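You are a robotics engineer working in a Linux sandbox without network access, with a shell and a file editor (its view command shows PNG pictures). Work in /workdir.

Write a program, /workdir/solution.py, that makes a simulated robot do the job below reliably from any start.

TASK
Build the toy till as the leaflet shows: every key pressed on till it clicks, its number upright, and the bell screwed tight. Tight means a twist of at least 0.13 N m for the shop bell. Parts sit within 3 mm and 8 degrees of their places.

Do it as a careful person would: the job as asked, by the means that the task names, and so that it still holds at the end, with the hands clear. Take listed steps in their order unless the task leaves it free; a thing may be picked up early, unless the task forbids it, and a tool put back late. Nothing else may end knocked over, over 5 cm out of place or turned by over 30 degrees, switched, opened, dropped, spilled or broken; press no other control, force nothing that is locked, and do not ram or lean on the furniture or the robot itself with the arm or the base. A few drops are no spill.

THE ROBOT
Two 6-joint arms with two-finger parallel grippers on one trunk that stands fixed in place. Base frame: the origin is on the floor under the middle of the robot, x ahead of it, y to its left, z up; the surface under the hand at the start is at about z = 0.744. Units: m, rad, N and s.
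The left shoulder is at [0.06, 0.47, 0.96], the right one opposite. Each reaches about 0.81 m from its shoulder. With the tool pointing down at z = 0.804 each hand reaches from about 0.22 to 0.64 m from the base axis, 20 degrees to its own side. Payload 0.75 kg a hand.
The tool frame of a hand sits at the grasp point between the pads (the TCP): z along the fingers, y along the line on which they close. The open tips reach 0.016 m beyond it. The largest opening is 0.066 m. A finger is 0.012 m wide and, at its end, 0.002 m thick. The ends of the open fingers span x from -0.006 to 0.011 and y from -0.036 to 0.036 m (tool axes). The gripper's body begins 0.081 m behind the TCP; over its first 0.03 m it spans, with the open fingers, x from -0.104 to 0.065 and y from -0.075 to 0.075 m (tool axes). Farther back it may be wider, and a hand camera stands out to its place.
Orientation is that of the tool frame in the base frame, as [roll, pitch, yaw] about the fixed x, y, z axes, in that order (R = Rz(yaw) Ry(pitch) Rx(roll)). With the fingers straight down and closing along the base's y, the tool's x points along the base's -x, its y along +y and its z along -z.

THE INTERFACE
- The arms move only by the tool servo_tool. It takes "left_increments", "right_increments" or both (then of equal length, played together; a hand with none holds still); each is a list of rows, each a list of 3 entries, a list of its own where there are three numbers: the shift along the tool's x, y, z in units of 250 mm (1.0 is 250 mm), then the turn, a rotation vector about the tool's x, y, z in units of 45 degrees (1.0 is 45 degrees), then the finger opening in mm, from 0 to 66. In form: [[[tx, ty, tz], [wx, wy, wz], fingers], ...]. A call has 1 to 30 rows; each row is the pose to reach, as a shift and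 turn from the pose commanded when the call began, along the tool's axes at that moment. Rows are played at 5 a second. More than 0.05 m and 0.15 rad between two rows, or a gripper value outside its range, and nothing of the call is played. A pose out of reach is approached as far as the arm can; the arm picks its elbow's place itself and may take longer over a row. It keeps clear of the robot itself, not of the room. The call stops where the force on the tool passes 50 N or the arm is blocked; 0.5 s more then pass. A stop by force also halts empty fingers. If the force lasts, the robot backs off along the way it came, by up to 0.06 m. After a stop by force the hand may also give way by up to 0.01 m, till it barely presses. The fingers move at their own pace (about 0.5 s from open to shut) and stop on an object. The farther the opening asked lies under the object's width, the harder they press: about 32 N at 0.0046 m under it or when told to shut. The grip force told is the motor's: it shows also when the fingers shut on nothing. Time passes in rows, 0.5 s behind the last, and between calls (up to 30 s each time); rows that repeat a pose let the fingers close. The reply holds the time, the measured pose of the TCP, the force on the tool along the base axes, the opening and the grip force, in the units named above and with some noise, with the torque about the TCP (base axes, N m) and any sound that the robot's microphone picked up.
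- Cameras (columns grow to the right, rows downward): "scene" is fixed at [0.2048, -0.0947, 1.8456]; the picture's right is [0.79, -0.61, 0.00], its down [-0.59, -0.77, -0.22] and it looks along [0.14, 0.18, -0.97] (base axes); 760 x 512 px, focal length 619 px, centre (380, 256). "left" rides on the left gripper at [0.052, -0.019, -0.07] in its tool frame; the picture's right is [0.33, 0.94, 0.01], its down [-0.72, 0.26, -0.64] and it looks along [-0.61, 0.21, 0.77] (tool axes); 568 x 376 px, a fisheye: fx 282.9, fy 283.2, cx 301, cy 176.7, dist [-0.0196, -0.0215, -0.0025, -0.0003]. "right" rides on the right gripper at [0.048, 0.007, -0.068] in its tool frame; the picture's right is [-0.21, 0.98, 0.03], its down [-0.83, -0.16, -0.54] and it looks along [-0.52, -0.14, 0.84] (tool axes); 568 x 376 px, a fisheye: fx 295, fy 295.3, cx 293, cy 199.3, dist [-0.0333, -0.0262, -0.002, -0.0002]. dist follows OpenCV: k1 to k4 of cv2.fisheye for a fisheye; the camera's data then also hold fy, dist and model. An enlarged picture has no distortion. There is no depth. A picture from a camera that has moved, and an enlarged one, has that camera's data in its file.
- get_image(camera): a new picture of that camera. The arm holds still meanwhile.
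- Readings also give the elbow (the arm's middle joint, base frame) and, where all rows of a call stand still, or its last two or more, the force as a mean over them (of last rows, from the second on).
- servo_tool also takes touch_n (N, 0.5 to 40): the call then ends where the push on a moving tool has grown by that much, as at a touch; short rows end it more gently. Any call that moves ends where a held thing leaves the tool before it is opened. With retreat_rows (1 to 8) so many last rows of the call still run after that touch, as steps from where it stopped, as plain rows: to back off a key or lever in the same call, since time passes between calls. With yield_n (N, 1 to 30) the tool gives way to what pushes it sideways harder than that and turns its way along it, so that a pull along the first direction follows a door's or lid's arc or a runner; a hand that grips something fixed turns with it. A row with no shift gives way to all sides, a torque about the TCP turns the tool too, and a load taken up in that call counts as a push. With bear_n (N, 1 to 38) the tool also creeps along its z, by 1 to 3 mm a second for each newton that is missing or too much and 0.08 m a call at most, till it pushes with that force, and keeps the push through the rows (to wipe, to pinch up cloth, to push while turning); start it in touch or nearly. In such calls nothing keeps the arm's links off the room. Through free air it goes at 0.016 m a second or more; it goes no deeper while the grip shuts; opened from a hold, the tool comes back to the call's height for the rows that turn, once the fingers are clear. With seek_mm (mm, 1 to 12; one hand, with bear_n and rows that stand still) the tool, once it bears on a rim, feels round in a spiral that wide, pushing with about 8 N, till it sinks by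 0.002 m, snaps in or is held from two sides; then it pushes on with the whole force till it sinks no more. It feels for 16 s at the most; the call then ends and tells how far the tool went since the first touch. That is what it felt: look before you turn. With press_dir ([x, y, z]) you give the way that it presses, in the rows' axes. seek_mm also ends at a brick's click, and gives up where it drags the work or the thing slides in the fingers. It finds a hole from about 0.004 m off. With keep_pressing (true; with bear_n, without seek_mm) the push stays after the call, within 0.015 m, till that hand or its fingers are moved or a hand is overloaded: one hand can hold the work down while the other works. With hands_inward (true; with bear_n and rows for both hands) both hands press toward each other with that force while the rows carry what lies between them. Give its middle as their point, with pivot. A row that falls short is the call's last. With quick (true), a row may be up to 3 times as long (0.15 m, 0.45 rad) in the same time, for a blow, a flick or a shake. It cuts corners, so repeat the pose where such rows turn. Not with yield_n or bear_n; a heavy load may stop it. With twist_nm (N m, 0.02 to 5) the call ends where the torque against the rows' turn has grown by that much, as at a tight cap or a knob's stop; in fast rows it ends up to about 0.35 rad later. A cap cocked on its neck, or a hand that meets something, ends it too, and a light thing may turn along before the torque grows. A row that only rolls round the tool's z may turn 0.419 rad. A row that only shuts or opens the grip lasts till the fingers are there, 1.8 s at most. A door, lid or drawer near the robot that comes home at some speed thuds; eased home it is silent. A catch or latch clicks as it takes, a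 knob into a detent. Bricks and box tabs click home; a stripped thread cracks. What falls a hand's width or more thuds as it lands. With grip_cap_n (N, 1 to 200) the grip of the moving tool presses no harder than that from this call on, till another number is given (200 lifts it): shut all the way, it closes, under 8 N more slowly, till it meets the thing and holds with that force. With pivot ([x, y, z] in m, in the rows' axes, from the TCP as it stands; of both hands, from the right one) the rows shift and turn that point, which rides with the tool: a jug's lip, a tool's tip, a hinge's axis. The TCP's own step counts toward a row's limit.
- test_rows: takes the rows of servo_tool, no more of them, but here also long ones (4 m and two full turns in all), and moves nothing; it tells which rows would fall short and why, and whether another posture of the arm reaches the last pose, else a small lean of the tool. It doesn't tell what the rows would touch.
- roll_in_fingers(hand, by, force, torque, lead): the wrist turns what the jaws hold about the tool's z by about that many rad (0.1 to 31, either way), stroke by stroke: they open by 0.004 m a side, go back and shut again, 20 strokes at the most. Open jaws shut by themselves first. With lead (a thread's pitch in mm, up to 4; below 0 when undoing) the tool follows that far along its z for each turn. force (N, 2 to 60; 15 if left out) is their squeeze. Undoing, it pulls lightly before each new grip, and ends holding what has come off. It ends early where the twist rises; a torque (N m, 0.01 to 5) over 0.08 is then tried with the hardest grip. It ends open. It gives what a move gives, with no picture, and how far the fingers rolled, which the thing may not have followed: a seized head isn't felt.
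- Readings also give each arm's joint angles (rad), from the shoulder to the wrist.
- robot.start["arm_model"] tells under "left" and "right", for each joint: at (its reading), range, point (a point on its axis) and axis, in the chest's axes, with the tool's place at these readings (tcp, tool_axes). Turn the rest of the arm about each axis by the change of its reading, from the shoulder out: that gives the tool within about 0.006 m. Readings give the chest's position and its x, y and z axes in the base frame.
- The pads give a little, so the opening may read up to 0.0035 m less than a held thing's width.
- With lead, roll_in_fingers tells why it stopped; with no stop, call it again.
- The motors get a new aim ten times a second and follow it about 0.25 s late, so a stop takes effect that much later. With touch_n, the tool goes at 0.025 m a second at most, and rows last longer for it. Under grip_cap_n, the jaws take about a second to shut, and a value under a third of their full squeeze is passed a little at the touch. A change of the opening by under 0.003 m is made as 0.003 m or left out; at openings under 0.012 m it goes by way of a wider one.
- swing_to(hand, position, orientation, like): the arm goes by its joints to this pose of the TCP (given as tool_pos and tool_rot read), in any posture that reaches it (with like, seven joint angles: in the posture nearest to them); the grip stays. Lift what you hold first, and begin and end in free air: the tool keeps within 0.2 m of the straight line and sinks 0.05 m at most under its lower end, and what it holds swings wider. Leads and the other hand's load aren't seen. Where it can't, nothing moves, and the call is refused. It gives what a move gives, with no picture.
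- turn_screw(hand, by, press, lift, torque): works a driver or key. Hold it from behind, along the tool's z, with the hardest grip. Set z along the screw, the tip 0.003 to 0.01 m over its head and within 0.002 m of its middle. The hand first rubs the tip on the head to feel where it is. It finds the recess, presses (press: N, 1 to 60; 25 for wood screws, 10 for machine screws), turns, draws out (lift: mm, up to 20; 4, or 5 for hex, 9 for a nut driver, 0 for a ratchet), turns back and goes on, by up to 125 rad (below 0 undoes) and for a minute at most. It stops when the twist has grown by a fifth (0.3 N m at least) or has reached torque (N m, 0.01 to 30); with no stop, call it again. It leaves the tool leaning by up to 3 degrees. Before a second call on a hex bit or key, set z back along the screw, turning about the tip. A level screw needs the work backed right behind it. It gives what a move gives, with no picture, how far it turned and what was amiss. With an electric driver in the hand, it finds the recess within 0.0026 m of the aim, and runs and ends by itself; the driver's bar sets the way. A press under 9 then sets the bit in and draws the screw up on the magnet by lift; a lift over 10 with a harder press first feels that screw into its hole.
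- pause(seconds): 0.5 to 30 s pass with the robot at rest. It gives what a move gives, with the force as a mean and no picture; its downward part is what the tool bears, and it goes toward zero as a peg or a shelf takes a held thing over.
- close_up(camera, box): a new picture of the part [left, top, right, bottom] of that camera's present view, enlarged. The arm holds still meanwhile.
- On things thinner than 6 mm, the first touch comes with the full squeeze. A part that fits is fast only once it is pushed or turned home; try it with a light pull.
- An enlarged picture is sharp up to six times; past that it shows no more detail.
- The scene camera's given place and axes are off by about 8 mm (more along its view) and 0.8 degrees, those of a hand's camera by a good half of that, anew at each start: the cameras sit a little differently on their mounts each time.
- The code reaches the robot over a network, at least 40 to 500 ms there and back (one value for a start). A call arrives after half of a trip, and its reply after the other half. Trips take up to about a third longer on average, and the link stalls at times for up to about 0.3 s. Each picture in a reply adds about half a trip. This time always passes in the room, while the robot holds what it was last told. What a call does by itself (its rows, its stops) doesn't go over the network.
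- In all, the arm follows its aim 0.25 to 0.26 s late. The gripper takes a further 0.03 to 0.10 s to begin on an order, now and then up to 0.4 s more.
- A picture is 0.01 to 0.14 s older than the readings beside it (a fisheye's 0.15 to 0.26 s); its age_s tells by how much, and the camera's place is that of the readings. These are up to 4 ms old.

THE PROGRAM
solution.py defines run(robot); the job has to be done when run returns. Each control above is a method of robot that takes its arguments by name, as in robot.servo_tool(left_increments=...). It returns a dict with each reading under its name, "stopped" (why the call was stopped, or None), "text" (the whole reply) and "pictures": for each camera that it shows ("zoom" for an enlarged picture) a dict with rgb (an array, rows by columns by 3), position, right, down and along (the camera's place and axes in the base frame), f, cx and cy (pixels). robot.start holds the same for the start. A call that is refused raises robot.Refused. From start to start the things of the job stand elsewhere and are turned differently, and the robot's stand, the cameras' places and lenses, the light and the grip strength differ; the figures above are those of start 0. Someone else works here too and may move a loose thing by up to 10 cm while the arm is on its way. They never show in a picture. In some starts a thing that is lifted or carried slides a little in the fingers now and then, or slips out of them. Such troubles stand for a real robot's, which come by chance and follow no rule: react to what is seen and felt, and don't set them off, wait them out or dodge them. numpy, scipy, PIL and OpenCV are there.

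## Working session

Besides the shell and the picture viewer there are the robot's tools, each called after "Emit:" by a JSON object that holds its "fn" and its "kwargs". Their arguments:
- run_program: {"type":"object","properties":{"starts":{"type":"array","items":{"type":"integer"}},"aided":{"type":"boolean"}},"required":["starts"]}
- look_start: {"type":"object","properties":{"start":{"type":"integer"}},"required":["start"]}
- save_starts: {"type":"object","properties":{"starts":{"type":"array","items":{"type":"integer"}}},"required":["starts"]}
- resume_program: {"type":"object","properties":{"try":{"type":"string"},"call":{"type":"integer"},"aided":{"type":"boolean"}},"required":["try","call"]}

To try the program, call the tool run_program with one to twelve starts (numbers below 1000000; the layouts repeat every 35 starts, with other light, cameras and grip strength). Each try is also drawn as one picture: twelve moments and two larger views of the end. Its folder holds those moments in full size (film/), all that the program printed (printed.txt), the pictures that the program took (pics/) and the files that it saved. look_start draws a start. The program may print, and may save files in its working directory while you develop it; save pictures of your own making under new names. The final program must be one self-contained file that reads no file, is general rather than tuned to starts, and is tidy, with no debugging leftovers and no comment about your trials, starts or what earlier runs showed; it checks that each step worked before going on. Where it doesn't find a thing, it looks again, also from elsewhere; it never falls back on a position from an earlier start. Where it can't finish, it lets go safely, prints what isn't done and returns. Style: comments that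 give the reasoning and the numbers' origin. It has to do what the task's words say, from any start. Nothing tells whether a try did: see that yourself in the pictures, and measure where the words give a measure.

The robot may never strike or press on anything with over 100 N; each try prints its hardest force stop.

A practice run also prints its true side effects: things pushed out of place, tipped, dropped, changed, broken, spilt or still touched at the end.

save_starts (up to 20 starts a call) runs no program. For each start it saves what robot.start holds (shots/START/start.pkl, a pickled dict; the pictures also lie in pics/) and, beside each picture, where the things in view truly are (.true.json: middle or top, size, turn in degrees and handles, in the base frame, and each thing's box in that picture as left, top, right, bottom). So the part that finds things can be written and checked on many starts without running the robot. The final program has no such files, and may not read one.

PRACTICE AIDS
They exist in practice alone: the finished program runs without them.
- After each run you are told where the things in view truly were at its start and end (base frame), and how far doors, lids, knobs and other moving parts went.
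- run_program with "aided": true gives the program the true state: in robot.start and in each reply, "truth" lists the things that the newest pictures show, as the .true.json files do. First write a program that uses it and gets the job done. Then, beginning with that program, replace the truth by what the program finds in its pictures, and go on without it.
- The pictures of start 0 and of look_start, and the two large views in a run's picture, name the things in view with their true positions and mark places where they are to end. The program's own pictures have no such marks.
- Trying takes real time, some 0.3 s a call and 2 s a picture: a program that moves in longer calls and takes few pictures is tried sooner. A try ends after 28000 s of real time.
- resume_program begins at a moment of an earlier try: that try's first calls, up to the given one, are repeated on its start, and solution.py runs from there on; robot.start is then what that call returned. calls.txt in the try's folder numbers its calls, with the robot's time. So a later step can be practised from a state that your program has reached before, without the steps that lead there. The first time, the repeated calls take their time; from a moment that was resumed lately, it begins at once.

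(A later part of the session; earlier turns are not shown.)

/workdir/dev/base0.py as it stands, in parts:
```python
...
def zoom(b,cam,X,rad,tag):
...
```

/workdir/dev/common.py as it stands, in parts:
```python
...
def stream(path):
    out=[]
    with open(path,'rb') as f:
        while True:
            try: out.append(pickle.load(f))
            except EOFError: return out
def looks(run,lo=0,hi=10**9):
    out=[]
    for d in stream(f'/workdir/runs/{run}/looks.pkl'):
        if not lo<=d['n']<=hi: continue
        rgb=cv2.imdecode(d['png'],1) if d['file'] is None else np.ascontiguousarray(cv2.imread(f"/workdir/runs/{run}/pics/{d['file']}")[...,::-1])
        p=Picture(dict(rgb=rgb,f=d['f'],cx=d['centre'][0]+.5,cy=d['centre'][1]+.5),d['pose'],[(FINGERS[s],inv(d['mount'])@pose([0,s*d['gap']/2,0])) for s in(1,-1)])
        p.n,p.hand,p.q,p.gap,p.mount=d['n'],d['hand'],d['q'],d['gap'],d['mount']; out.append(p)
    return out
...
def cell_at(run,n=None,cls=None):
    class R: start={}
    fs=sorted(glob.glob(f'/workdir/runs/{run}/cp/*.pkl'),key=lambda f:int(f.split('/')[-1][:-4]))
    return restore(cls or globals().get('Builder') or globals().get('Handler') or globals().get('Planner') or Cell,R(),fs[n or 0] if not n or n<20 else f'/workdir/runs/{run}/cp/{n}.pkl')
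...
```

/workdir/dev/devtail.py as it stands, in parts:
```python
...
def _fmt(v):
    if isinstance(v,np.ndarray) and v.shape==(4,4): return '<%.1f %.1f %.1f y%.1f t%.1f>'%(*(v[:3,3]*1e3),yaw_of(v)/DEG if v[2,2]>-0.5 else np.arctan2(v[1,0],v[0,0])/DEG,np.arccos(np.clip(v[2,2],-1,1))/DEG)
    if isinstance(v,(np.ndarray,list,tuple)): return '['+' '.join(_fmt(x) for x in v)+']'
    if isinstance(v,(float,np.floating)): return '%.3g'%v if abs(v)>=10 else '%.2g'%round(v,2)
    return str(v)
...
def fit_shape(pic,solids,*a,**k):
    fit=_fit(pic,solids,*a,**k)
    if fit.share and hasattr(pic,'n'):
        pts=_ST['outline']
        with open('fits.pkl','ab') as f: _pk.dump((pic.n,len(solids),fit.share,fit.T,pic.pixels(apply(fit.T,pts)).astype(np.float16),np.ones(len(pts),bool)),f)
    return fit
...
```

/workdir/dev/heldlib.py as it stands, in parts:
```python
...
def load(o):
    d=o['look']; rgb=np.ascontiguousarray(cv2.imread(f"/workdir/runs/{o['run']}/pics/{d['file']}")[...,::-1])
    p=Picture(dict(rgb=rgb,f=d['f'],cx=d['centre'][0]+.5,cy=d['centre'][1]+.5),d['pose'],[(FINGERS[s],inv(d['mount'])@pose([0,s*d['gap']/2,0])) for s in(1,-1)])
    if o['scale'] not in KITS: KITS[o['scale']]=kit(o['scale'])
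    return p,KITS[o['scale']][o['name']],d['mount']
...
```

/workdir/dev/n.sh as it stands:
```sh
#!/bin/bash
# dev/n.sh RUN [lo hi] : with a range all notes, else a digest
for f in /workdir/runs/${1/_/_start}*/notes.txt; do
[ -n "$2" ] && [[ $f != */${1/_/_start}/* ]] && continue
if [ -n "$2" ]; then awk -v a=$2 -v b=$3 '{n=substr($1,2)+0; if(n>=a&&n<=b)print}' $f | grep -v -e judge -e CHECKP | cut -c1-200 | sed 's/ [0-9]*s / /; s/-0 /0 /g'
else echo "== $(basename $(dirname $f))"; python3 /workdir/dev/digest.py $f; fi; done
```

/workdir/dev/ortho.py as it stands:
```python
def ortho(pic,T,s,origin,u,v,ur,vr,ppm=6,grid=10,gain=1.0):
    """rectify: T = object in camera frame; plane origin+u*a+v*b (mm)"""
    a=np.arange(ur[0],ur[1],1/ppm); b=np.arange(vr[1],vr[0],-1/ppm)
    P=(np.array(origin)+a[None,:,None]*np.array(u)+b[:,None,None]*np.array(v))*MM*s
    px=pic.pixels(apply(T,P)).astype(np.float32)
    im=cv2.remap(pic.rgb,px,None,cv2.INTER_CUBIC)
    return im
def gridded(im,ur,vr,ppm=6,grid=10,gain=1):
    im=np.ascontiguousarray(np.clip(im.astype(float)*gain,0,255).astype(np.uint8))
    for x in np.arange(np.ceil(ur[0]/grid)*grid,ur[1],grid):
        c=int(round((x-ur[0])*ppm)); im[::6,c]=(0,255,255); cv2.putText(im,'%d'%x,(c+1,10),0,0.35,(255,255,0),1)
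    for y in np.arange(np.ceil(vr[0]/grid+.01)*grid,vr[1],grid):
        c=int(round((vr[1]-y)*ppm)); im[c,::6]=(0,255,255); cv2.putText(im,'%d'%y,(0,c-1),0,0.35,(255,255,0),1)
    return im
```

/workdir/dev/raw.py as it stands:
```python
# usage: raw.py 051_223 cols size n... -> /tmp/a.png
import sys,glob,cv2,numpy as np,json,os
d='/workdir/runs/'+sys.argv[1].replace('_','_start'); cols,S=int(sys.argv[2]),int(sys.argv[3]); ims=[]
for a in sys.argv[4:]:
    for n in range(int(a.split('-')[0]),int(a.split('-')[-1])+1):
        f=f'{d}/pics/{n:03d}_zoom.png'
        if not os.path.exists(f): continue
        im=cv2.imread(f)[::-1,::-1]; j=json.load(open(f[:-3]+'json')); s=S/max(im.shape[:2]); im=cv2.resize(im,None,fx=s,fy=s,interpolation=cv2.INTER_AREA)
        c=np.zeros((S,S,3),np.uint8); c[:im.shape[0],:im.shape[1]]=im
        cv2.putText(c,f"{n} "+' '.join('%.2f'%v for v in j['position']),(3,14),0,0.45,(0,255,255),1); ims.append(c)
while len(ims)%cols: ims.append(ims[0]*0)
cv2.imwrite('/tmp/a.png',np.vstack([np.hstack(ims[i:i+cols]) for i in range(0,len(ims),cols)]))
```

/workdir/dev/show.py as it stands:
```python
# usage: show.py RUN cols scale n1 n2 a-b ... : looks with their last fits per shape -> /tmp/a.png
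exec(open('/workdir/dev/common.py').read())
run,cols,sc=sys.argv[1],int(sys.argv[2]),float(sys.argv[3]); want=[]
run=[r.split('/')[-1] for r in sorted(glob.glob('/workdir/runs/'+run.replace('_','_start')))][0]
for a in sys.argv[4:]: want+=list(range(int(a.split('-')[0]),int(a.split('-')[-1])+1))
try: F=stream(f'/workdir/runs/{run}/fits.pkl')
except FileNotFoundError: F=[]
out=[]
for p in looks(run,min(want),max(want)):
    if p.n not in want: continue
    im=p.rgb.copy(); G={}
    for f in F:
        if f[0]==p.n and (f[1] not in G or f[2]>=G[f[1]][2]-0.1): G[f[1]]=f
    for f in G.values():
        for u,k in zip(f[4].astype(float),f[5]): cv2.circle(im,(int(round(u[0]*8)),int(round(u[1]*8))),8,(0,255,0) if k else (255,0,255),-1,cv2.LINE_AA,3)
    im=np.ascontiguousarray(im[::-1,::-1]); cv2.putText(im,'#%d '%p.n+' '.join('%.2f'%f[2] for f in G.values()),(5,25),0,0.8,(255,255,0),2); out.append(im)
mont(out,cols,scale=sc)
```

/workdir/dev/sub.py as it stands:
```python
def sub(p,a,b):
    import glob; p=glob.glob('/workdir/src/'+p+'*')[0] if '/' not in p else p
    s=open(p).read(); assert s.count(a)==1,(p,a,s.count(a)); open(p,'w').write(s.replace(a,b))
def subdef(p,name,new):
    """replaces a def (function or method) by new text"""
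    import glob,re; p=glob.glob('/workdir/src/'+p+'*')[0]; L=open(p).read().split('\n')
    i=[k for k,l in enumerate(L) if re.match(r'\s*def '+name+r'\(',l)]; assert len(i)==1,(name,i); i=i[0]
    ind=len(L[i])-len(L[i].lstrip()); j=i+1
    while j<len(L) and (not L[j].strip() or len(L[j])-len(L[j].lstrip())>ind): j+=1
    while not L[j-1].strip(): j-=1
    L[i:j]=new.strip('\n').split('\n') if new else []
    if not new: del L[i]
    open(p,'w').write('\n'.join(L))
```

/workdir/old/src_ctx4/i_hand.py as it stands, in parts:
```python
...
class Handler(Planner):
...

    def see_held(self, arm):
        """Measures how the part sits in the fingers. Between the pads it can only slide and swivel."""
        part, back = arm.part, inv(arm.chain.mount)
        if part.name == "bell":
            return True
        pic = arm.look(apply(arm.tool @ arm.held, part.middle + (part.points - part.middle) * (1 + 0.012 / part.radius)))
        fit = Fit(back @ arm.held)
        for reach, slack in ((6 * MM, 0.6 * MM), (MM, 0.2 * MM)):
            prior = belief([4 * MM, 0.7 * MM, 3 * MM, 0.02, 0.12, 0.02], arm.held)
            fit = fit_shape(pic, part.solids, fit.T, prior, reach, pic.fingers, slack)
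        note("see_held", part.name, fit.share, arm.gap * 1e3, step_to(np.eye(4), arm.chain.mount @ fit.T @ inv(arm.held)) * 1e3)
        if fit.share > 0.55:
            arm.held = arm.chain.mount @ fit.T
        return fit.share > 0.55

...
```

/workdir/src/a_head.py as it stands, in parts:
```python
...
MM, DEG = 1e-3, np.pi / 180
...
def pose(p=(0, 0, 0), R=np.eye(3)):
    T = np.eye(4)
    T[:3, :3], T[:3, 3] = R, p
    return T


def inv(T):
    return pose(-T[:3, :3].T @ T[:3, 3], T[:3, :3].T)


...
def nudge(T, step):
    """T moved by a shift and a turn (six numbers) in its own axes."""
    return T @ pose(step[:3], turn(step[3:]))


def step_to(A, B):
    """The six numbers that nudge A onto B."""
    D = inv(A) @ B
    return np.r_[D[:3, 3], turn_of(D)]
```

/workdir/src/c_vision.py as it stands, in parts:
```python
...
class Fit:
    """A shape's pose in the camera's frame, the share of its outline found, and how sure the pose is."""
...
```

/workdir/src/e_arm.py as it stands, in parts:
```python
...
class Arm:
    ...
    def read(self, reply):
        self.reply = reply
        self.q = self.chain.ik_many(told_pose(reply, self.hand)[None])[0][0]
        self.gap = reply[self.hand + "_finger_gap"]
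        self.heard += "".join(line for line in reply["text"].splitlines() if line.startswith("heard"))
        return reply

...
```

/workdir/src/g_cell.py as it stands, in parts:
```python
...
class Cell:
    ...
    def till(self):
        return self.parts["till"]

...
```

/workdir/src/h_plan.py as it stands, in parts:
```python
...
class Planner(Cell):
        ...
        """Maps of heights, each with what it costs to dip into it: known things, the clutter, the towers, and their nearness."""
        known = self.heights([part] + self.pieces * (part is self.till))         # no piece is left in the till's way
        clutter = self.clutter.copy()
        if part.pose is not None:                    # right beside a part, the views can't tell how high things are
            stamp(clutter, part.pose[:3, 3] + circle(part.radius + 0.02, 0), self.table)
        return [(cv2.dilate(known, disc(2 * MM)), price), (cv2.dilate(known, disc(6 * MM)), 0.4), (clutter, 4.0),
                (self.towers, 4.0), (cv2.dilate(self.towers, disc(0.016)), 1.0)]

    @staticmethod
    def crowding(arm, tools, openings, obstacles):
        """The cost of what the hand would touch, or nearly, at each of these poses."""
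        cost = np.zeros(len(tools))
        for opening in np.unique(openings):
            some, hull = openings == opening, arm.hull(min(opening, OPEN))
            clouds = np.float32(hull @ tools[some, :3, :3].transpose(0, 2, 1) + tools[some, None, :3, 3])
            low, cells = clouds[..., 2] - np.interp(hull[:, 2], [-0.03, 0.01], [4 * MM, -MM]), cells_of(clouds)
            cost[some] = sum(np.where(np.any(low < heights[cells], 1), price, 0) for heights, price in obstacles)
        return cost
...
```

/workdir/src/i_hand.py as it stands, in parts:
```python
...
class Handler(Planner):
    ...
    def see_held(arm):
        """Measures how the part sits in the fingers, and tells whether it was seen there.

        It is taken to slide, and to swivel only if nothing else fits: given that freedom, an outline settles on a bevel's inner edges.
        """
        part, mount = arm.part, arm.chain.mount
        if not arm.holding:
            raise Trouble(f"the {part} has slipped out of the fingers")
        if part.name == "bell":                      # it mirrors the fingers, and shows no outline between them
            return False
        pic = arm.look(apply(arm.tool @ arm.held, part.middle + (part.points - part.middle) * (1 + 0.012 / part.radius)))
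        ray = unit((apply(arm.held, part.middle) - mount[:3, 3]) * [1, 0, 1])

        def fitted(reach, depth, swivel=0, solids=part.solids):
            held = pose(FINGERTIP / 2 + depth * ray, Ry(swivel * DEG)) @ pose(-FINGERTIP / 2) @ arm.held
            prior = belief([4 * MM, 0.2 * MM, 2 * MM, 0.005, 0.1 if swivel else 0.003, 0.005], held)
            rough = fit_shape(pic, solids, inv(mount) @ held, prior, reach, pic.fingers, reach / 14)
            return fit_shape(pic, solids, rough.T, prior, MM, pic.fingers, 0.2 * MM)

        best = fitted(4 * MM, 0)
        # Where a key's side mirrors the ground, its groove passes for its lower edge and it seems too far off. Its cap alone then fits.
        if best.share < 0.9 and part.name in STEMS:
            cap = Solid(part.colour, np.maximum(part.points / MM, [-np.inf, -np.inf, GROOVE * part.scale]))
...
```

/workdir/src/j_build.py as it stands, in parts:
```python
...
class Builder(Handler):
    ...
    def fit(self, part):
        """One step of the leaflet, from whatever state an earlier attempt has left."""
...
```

```bash
cd /workdir && cat > /tmp/e1.py <<'E'
exec(open('/workdir/dev/sub.py').read())
sub('i_hand','''    @staticmethod
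    def see_held(arm):''','''    def see_held(self, arm):''')
sub('i_hand','''        It is taken to slide, and to swivel only if nothing else fits: given that freedom, an outline settles on a bevel's inner edges.
''','''        It is taken to slide, and to swivel only if nothing else fits: given that freedom, an outline settles on a bevel's inner edges.
        It can't lean toward a flat pad. One view tells that lean only to a degree, which would be enough to jam the drawer.
''')
sub('i_hand','''* [1, 0, 1])

        def fitted''','''* [1, 0, 1])
        others = pic.fingers + [(self.till.solids, inv(pic.pose) @ self.till.pose)] * (part.name == "drawer")

        def fitted''')
sub('i_hand','''2 * MM, 0.005, 0.1 if swivel''','''2 * MM, 0.0003, 0.1 if swivel''')
sub('i_hand','''prior, reach, pic.fingers, reach / 14)''','''prior, reach, others, reach / 14)''')
sub('i_hand','''prior, MM, pic.fingers, 0.2 * MM)''','''prior, MM, others, 0.2 * MM)''')
E
python3 /tmp/e1.py; cat > /tmp/t8.py <<'E'
exec(open('/workdir/dev/common.py').read())
import re,os
for run in sorted(r.split('/')[-1] for p in('060','057','056') for r in glob.glob(f'/workdir/runs/{p}_*')):
    N=open(f'/workdir/runs/{run}/notes.txt').read()
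    n=int(re.search(r'#(\d+) \d+s CHECKPOINT held drawer',N)[1]); c=cell_at(run,n); arm=c.arms[c.busy]; d=arm.part; m=arm.chain.mount
    g=d.grasps[np.argmin(np.sum((d.grasps-inv(arm.held))**2*[1,1,1,1e3],(1,2)))]
    arm.held=H0=inv(nudge(g,step_to(g,inv(arm.held))*[1,0,1,0,1,0])); F=stream(f'/workdir/runs/{run}/fits.pkl'); res=[]
    note=lambda *a: res.append(int(a[2]*100))
    for k in [int(x) for x in re.findall(r'#(\d+) \d+s feed',N)][:6]:
        p0,pic=looks(run,k-1,k); c.till.pose=p0.pose@[f for f in F if f[0]==k-1][-1][3]
        arm.look=lambda pts:pic; arm.q=pic.q; arm.gap=pic.gap; c.see_held(arm)
    print(run[:3],run[9:],res,_fmt(step_to(H0,arm.held)*1e3))
E
OMP_NUM_THREADS=1 python3 /tmp/t8.py;  python3 dev/show.py 060_294 3 0.7 589 595 596 415 416 561
```

```text
056 220 [84, 85, 85, 89, 90, 89] [-0.19 -0.16 0.06 -2.2 -0.06 3.1]
056 228 [30, 30, 56, 59, 55, 57] [0.11 -1.3 -2.1 -54.5 -0.53 -1.5]
056 231 [85, 86, 83, 85, 86, 89] [-0.22 -0.23 -0.17 -4.1 0.28 8.5]
056 232 [81, 81, 84, 85, 85, 87] [-0.08 -0.16 0.24 -4 0.8 2.9]
057 237 [74, 77, 72, 77, 79, 81] [0.14 -0 0.3 7.3 -0.26 -1.6]
057 238 [80, 79, 77, 83, 84, 86] [0.35 -0.22 0.45 5.2 -0.79 0.21]
057 251 [88, 89, 84, 86, 89, 88] [0.24 0.01 0.37 7 -0.55 -0.34]
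057 255 [84, 84, 84, 84, 85, 85] [0.32 0.03 0.47 6 -0.12 -9.7]
057 256 [77, 77, 78, 80, 81, 83] [-0.16 0.02 0.26 7.5 -0.52 2.5]
057 263 [58, 58, 57, 63, 64, 64] [0.15 0.04 0.4 4.8 -0.2 -0.55]
057 266 [82, 80, 85, 89, 88, 86] [0.18 0.57 1.1 26.8 -1 6.1]
057 278 [82, 82, 84, 87, 90, 90] [0.35 -0.26 0.19 -1.4 -0.49 -5.3]
060 292 [84, 85, 84, 89, 89, 89] [0.17 0.52 0.94 25 -0.61 -1.9]
060 294 [78, 83, 75, 73, 77, 77] [-1.1 -0.54 -2.9 -22.5 -0.44 7.3]
060 295 [86, 86, 90, 91, 92, 91] [0.04 -0.02 0.19 4.2 -0.4 2.7]
060 309 [76, 76, 71, 76, 71, 67] [0.49 0.03 0.27 2.9 -1.4 -9.8]
060 323 [80, 80, 81, 87, 89, 90] [-0.08 -0.14 -0.17 -1.5 0.15 1.8]
060 329 [79, 80, 81, 86, 88, 88] [0.04 -0.04 0.16 1.6 -0.06 2.2]
060 336 [82, 84, 82, 86, 85, 88] [0.36 -0.17 0.17 -0.43 -0.7 0.89]
060 344 [83, 81, 81, 85, 87, 87] [0.27 -0.01 0.15 2.3 -0.41 -2.9]
```

View /tmp/a.png

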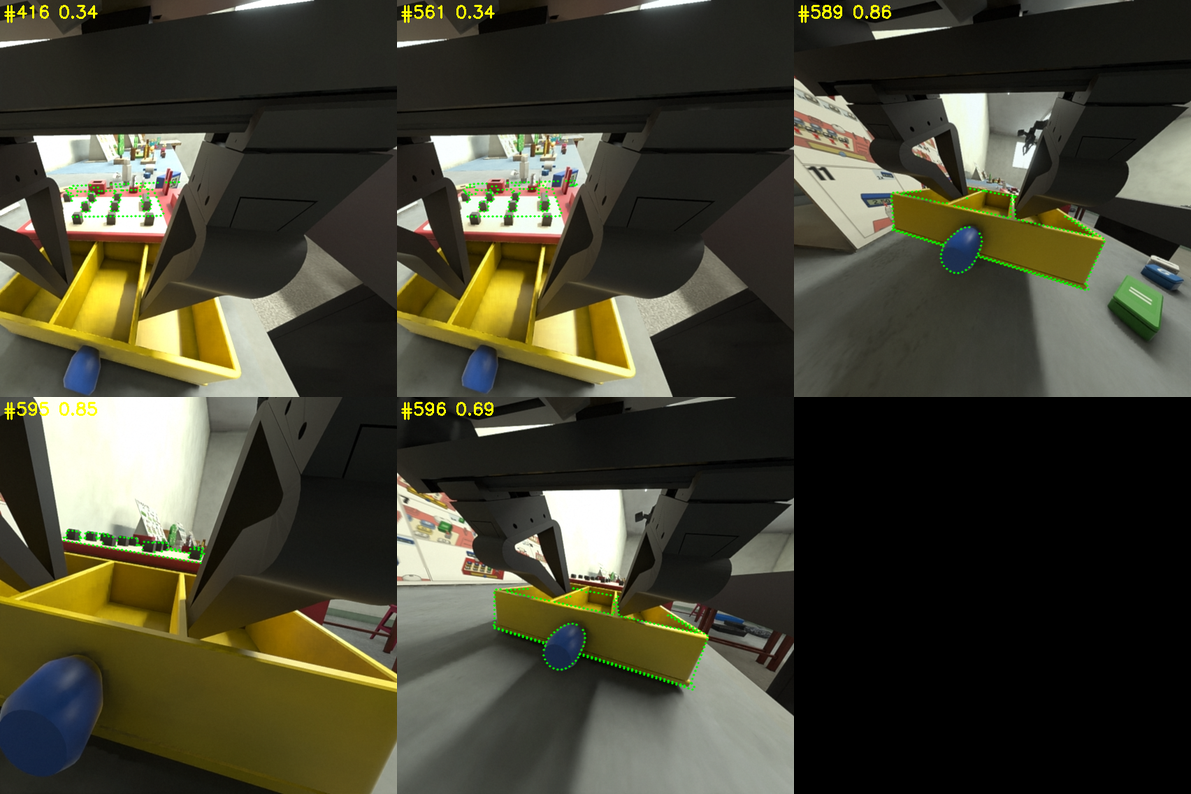

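```bash
cd /workdir && cat > /tmp/t8.py <<'E'
exec(open('/workdir/dev/common.py').read())
import re,os,inspect,textwrap
src=open('/workdir/src/i_hand.py').read(); s=textwrap.dedent(src[src.index('    def see_held'):src.index('    @staticmethod\n    def steer')])
V=[]
for a in (s.replace('0.0003','0.005').replace('(part.name == "drawer")','0'), s.replace('(part.name == "drawer")','0'), s):
    exec(a); V.append(see_held)
for run in sorted(r.split('/')[-1] for p in('060','057','056') for r in glob.glob(f'/workdir/runs/{p}_*')):
    N=open(f'/workdir/runs/{run}/notes.txt').read()
    n=int(re.search(r'#(\d+) \d+s CHECKPOINT held drawer',N)[1]); c=cell_at(run,n); arm=c.arms[c.busy]; d=arm.part; m=arm.chain.mount
    g=d.grasps[np.argmin(np.sum((d.grasps-inv(arm.held))**2*[1,1,1,1e3],(1,2)))]
    H0=inv(nudge(g,step_to(g,inv(arm.held))*[1,0,1,0,1,0])); F=stream(f'/workdir/runs/{run}/fits.pkl'); msg=''
    ks=[int(x) for x in re.findall(r'#(\d+) \d+s feed',N)][:6]; P={p.n:p for p in looks(run,ks[0]-1,ks[-1])}
    for v in V:
        res=[]; arm.held=H0; note=lambda *a: res.append(int(a[2]*100))
        for k in ks:
            p0,pic=P[k-1],P[k]; c.till.pose=p0.pose@[f for f in F if f[0]==k-1][-1][3]
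            arm.look=lambda pts:pic; arm.q=pic.q; arm.gap=pic.gap; v(c,arm)
        msg+=' | %d %d %d '%(res[0],res[2],res[-1])+_fmt(step_to(H0,arm.held)[2:5]*1e3)
    print(run[:3],run[9:],'lean %.0f'%(np.arcsin(g[1,2])/DEG),msg)
E
OMP_NUM_THREADS=1 python3 /tmp/t8.py; n=$(grep -m1 feed runs/056_start228/notes.txt | cut -d' ' -f1 | tr -d '#'); python3 dev/show.py 056_228 2 1 $((n-1)) $n
```

```text
056 220 lean 0  | 83 84 74 [-0.05 -4.5 0.57] | 84 84 74 [-0.06 -4.6 -0.07] | 84 85 89 [0.06 -2.2 -0.06]
056 228 lean 0  | 31 55 71 [-2.3 -65.9 -10.7] | 30 56 60 [-2.4 -61.9 -0.5] | 30 56 57 [-2.1 -54.5 -0.53]
056 231 lean 0  | 86 81 72 [-0.3 -7.5 4.6] | 85 82 73 [-0.33 -7.5 0.27] | 85 83 89 [-0.17 -4.1 0.28]
056 232 lean 0  | 79 80 71 [0.17 -4.2 6.8] | 81 81 70 [0.25 -3.7 0.78] | 81 84 87 [0.24 -4 0.8]
057 237 lean 15  | 76 74 71 [0.47 8 -6.5] | 74 72 70 [0.28 7.1 -0.22] | 74 72 81 [0.3 7.3 -0.26]
057 238 lean 0  | 81 79 70 [0.46 5.5 -5.4] | 80 79 71 [0.43 4.9 -0.78] | 80 77 86 [0.45 5.2 -0.79]
057 251 lean -15  | 88 85 66 [0.42 8.8 -3.1] | 88 85 67 [0.46 8.7 -0.53] | 88 84 88 [0.37 7 -0.55]
057 255 lean 0  | 84 81 70 [0.41 5.1 0.38] | 84 81 70 [0.4 5.1 -0.08] | 84 84 85 [0.47 6 -0.12]
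057 256 lean 0  | 76 78 66 [0.12 6 -6.1] | 77 78 68 [0.43 10.8 -0.5] | 77 78 83 [0.26 7.5 -0.52]
057 263 lean 0  | 57 55 55 [0.38 2.9 -6.3] | 58 54 54 [-0.3 -6.8 -0.13] | 58 57 64 [0.4 4.8 -0.2]
057 266 lean 0  | 82 81 71 [1.1 26.3 -5.5] | 82 82 72 [1.1 26.3 -1.1] | 82 85 86 [1.1 26.8 -1]
057 278 lean 0  | 82 83 74 [0.2 -1.4 -3.6] | 82 81 72 [0.17 -1.7 -0.48] | 82 84 90 [0.19 -1.4 -0.49]
060 292 lean 0  | 85 84 76 [0.76 22.8 -3.4] | 84 83 76 [0.82 22.5 -0.63] | 84 84 89 [0.94 25 -0.61]
060 294 lean 0  | 80 82 70 [-0.45 -14.8 -26.9] | 78 77 64 [-0.17 -17.5 -0.66] | 78 75 77 [-2.9 -22.5 -0.44]
060 295 lean 0  | 85 89 75 [0.24 4.5 -3.5] | 86 90 75 [0.19 4.5 -0.4] | 86 90 91 [0.19 4.2 -0.4]
060 309 lean 0  | 76 72 62 [0.15 -2.4 -7.8] | 76 70 58 [0.09 -2.4 -1.4] | 76 71 67 [0.27 2.9 -1.4]
060 323 lean 0  | 80 81 74 [-0.16 -1.5 -0.34] | 80 80 73 [-0.16 -1.5 0.13] | 80 81 90 [-0.17 -1.5 0.15]
060 329 lean 0  | 79 81 75 [0.12 0.69 0.72] | 79 81 75 [0.12 0.48 -0.06] | 79 81 88 [0.16 1.6 -0.06]
060 336 lean 0  | 82 80 73 [0.02 -2.1 -10] | 82 82 75 [0.14 -1.7 -0.72] | 82 82 88 [0.17 -0.43 -0.7]
060 344 lean 7  | 86 82 73 [0.19 2.7 -3] | 83 80 74 [0.14 2 -0.44] | 83 81 87 [0.15 2.3 -0.41]
```

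View /tmp/a.png

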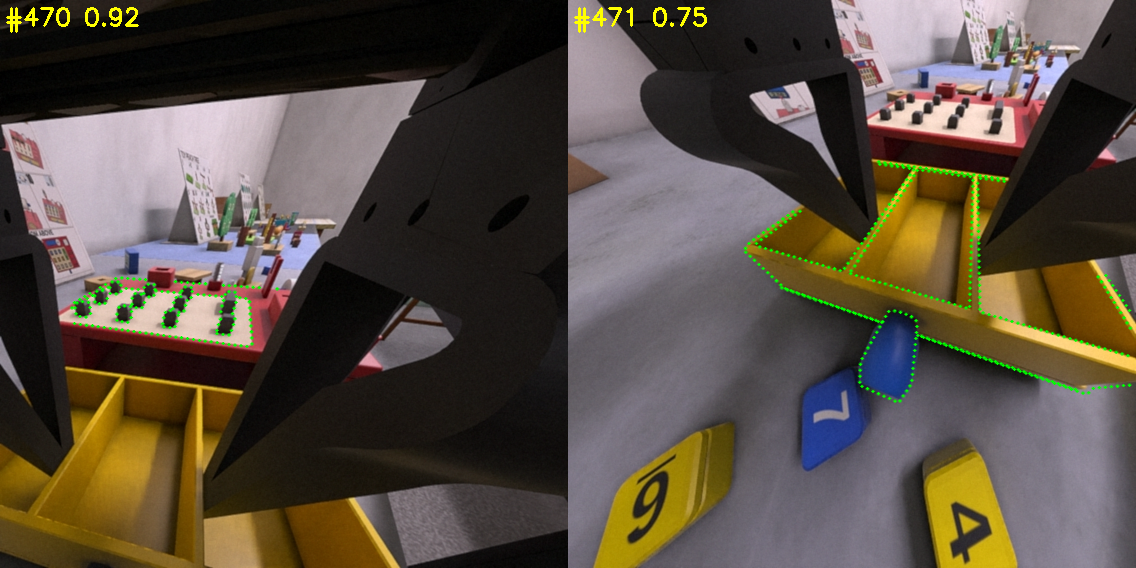

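```bash
cd /workdir && cat > /tmp/e1.py <<'E'
exec(open('/workdir/dev/sub.py').read())
sub('i_hand','''            return fit_shape(pic, solids, rough.T, prior, MM, others, 0.2 * MM)
''','''            fit = fit_shape(pic, solids, rough.T, prior, MM, others, 0.2 * MM)
            return Fit(fit.T, fit.share / (0.8 if part.name == "drawer" else 1))         # a fifth of its rims don't stand out, yellow on yellow
''')
E
python3 /tmp/e1.py; sed -i 's/^for a in (.*/for a in (s,s.replace("(-25, -10, 10, 25)","(-25, -10, -4, 4, 10, 25)")):/' /tmp/t8.py; OMP_NUM_THREADS=1 python3 /tmp/t8.py
```

```text
056 220 lean 0  | 105 107 111 [0.06 -2.2 -0.06] | 105 107 111 [0.06 -2.2 -0.06]
056 228 lean 0  | 92 82 90 [-2.5 -74.7 -0.77] | 92 82 90 [-2.5 -74.7 -0.77]
056 231 lean 0  | 106 104 111 [-0.17 -4.1 0.28] | 106 104 111 [-0.17 -4.1 0.28]
056 232 lean 0  | 101 105 109 [0.24 -4 0.8] | 101 105 109 [0.24 -4 0.8]
057 237 lean 15  | 92 90 101 [0.3 7.3 -0.26] | 92 90 101 [0.3 7.3 -0.26]
057 238 lean 0  | 101 97 107 [0.45 5.2 -0.79] | 101 97 107 [0.45 5.2 -0.79]
057 251 lean -15  | 110 105 110 [0.37 7 -0.55] | 110 105 110 [0.37 7 -0.55]
057 255 lean 0  | 105 105 106 [0.47 6 -0.12] | 105 105 106 [0.47 6 -0.12]
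057 256 lean 0  | 96 98 103 [0.26 7.5 -0.52] | 96 98 103 [0.26 7.5 -0.52]
057 263 lean 0  | 73 71 80 [0.4 4.8 -0.2] | 73 71 80 [0.4 4.8 -0.2]
057 266 lean 0  | 103 107 107 [1.1 26.8 -1] | 103 107 107 [1.1 26.8 -1]
057 278 lean 0  | 102 105 112 [0.19 -1.4 -0.49] | 102 105 112 [0.19 -1.4 -0.49]
060 292 lean 0  | 105 106 112 [0.94 25 -0.61] | 105 106 112 [0.94 25 -0.61]
060 294 lean 0  | 98 94 96 [-2.9 -22.5 -0.44] | 98 94 96 [-2.9 -22.5 -0.44]
060 295 lean 0  | 107 113 114 [0.19 4.2 -0.4] | 107 113 114 [0.19 4.2 -0.4]
060 309 lean 0  | 95 89 84 [0.27 2.9 -1.4] | 95 89 84 [0.27 2.9 -1.4]
060 323 lean 0  | 101 101 113 [-0.17 -1.5 0.15] | 101 101 113 [-0.17 -1.5 0.15]
060 329 lean 0  | 99 101 110 [0.16 1.6 -0.06] | 99 101 110 [0.16 1.6 -0.06]
060 336 lean 0  | 103 102 110 [0.17 -0.43 -0.7] | 103 102 110 [0.17 -0.43 -0.7]
060 344 lean 7  | 104 101 109 [0.15 2.3 -0.41] | 104 101 109 [0.15 2.3 -0.41]
```

```bash
cd /workdir && dev/n.sh 060_329 295 308; python3 dev/show.py 060_329 2 0.7 307 308; cp /tmp/a.png /tmp/b.png; python3 - <<'E'
import json,glob
L=[]
for f in sorted(glob.glob('/workdir/runs/059_start295/pics/*zoom.json'),key=lambda f:int(f.split('/')[-1].split('_')[0])):
    j=json.load(open(f)); L.append((int(f.split('/')[-1].split('_')[0]),j['position']))
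run=[]
for n,p in L:
    if run and sum((a-b)**2 for a,b in zip(p,run[-1][1]))**.5>0.04:
        if len(run)>11: print(run[0][0],run[-1][0],len(run),run[0][1])
        run=[]
    run.append((n,p))
E
```

```text
#298 see_again 1 0.88 [-0.45 -0.1 0 0 0 14.2]
#301 steer 1 [-0.94 -0.62 -0.21]
#302 grip 1 19.8 20.6 32.6
#304 see_held 1 1 19.8 [0.7 -0.01 0.66 0.52 0.14 0.85]
#307 see_held 1 1 19.8 [-0.08 0.04 0.21 1.2 0.12 0.23]
#308 set_down 0.08
#308 TROUBLE something lies where the key 1 was to be set down 
89 100 12 [0.5238, 0.3278, 1.0841]
152 163 12 [0.2594, -0.5154, 1.1098]
319 338 12 [0.2626, 0.1701, 0.8401]
366 432 16 [0.3714, -0.0335, 0.9127]
478 565 12 [0.4684, -0.0719, 0.9043]
```

View /tmp/b.png

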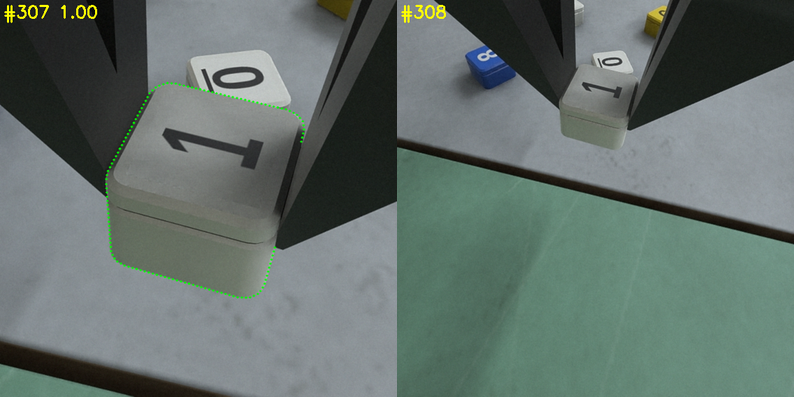

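```bash
cd /workdir && ls && wc -l src/*.py && ls runs | tail -20 && cat dev/final.py && cat dev/build.sh
```

```text
dev
old
pics
runs
shots
solution.py
src
start0
   109 src/a_head.py
    99 src/b_models.py
   129 src/b_parts.py
   195 src/c_vision.py
   106 src/d_kin.py
   214 src/e_arm.py
   310 src/f_find.py
   346 src/g_cell.py
   239 src/h_plan.py
   366 src/i_hand.py
   365 src/j_build.py
  2478 total
058_start298
058_start301
058_start302
058_start303
059_start283
059_start288
059_start292
059_start293
059_start294
059_start295
059_start309
059_start313
060_start292
060_start294
060_start295
060_start309
060_start323
060_start329
060_start336
060_start344
"""writes solution.py without the dev harness, and lints it"""
import ast,glob,re,builtins,collections
src=''.join(open(f).read() for f in sorted(glob.glob('/workdir/src/[a-z]_*.py')))
L=src.split('\n'); drop=set()
for n in ast.walk(ast.parse(src)):
    if isinstance(n,ast.Expr) and isinstance(n.value,ast.Call) and getattr(n.value.func,'id','') in('note','checkpoint'):
        drop|=set(range(n.lineno-1,n.end_lineno))
out='\n'.join(l for i,l in enumerate(L) if i not in drop)
open('/workdir/solution.py','w').write(out)
t=ast.parse(out)
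assert not re.search(r'\b(note|checkpoint)\(',out)
loads=collections.Counter(n.id for n in ast.walk(t) if isinstance(n,ast.Name) and isinstance(n.ctx,ast.Load))
attrs=collections.Counter(n.attr for n in ast.walk(t) if isinstance(n,ast.Attribute) and isinstance(n.ctx,ast.Load))
for n in ast.walk(t):
    if isinstance(n,(ast.FunctionDef,ast.ClassDef)) and not loads[n.name] and not attrs[n.name] and n.name[:2]!='__' and n.name!='run': print('unused def',n.name)
    if isinstance(n,ast.Attribute) and isinstance(n.ctx,ast.Store) and not attrs[n.attr]: print('unused attr',n.attr)
    if isinstance(n,ast.FunctionDef):
        ld={m.id for m in ast.walk(n) if isinstance(m,ast.Name) and isinstance(m.ctx,ast.Load)}
        st={m.id for m in ast.walk(n) if isinstance(m,ast.Name) and isinstance(m.ctx,ast.Store)}|{a.arg for a in n.args.args}
        if st-ld-{'_'}: print('unused in',n.name,st-ld-{'_'})
for n in t.body:
    if isinstance(n,ast.Assign):
        for m in ast.walk(n.targets[0]):
            if isinstance(m,ast.Name) and not loads[m.id]: print('unused const',m.id)
    if isinstance(n,(ast.Import,ast.ImportFrom)):
        for a in n.names:
            if not loads[a.asname or a.name]: print('unused import',a.name)
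print(len(out.split('\n')),'lines; longest',max(map(len,out.split('\n'))))
#!/bin/bash
# usage: dev/build.sh [experiment.py]  -> solution.py with the dev harness
cd /workdir; cat src/[a-z]_*.py $1 dev/devtail.py > solution.py; python3 -c "import solution"
```

```bash
cd /workdir && cat runs/059_start295/printed.txt | head -50; python3 dev/raw.py 059_295 6 250 366-432
```

```text
the bell doesn't go into its seat
bell: tightened with 0.22 N m
the fingers don't get down beside the key 4
The till is built.
```

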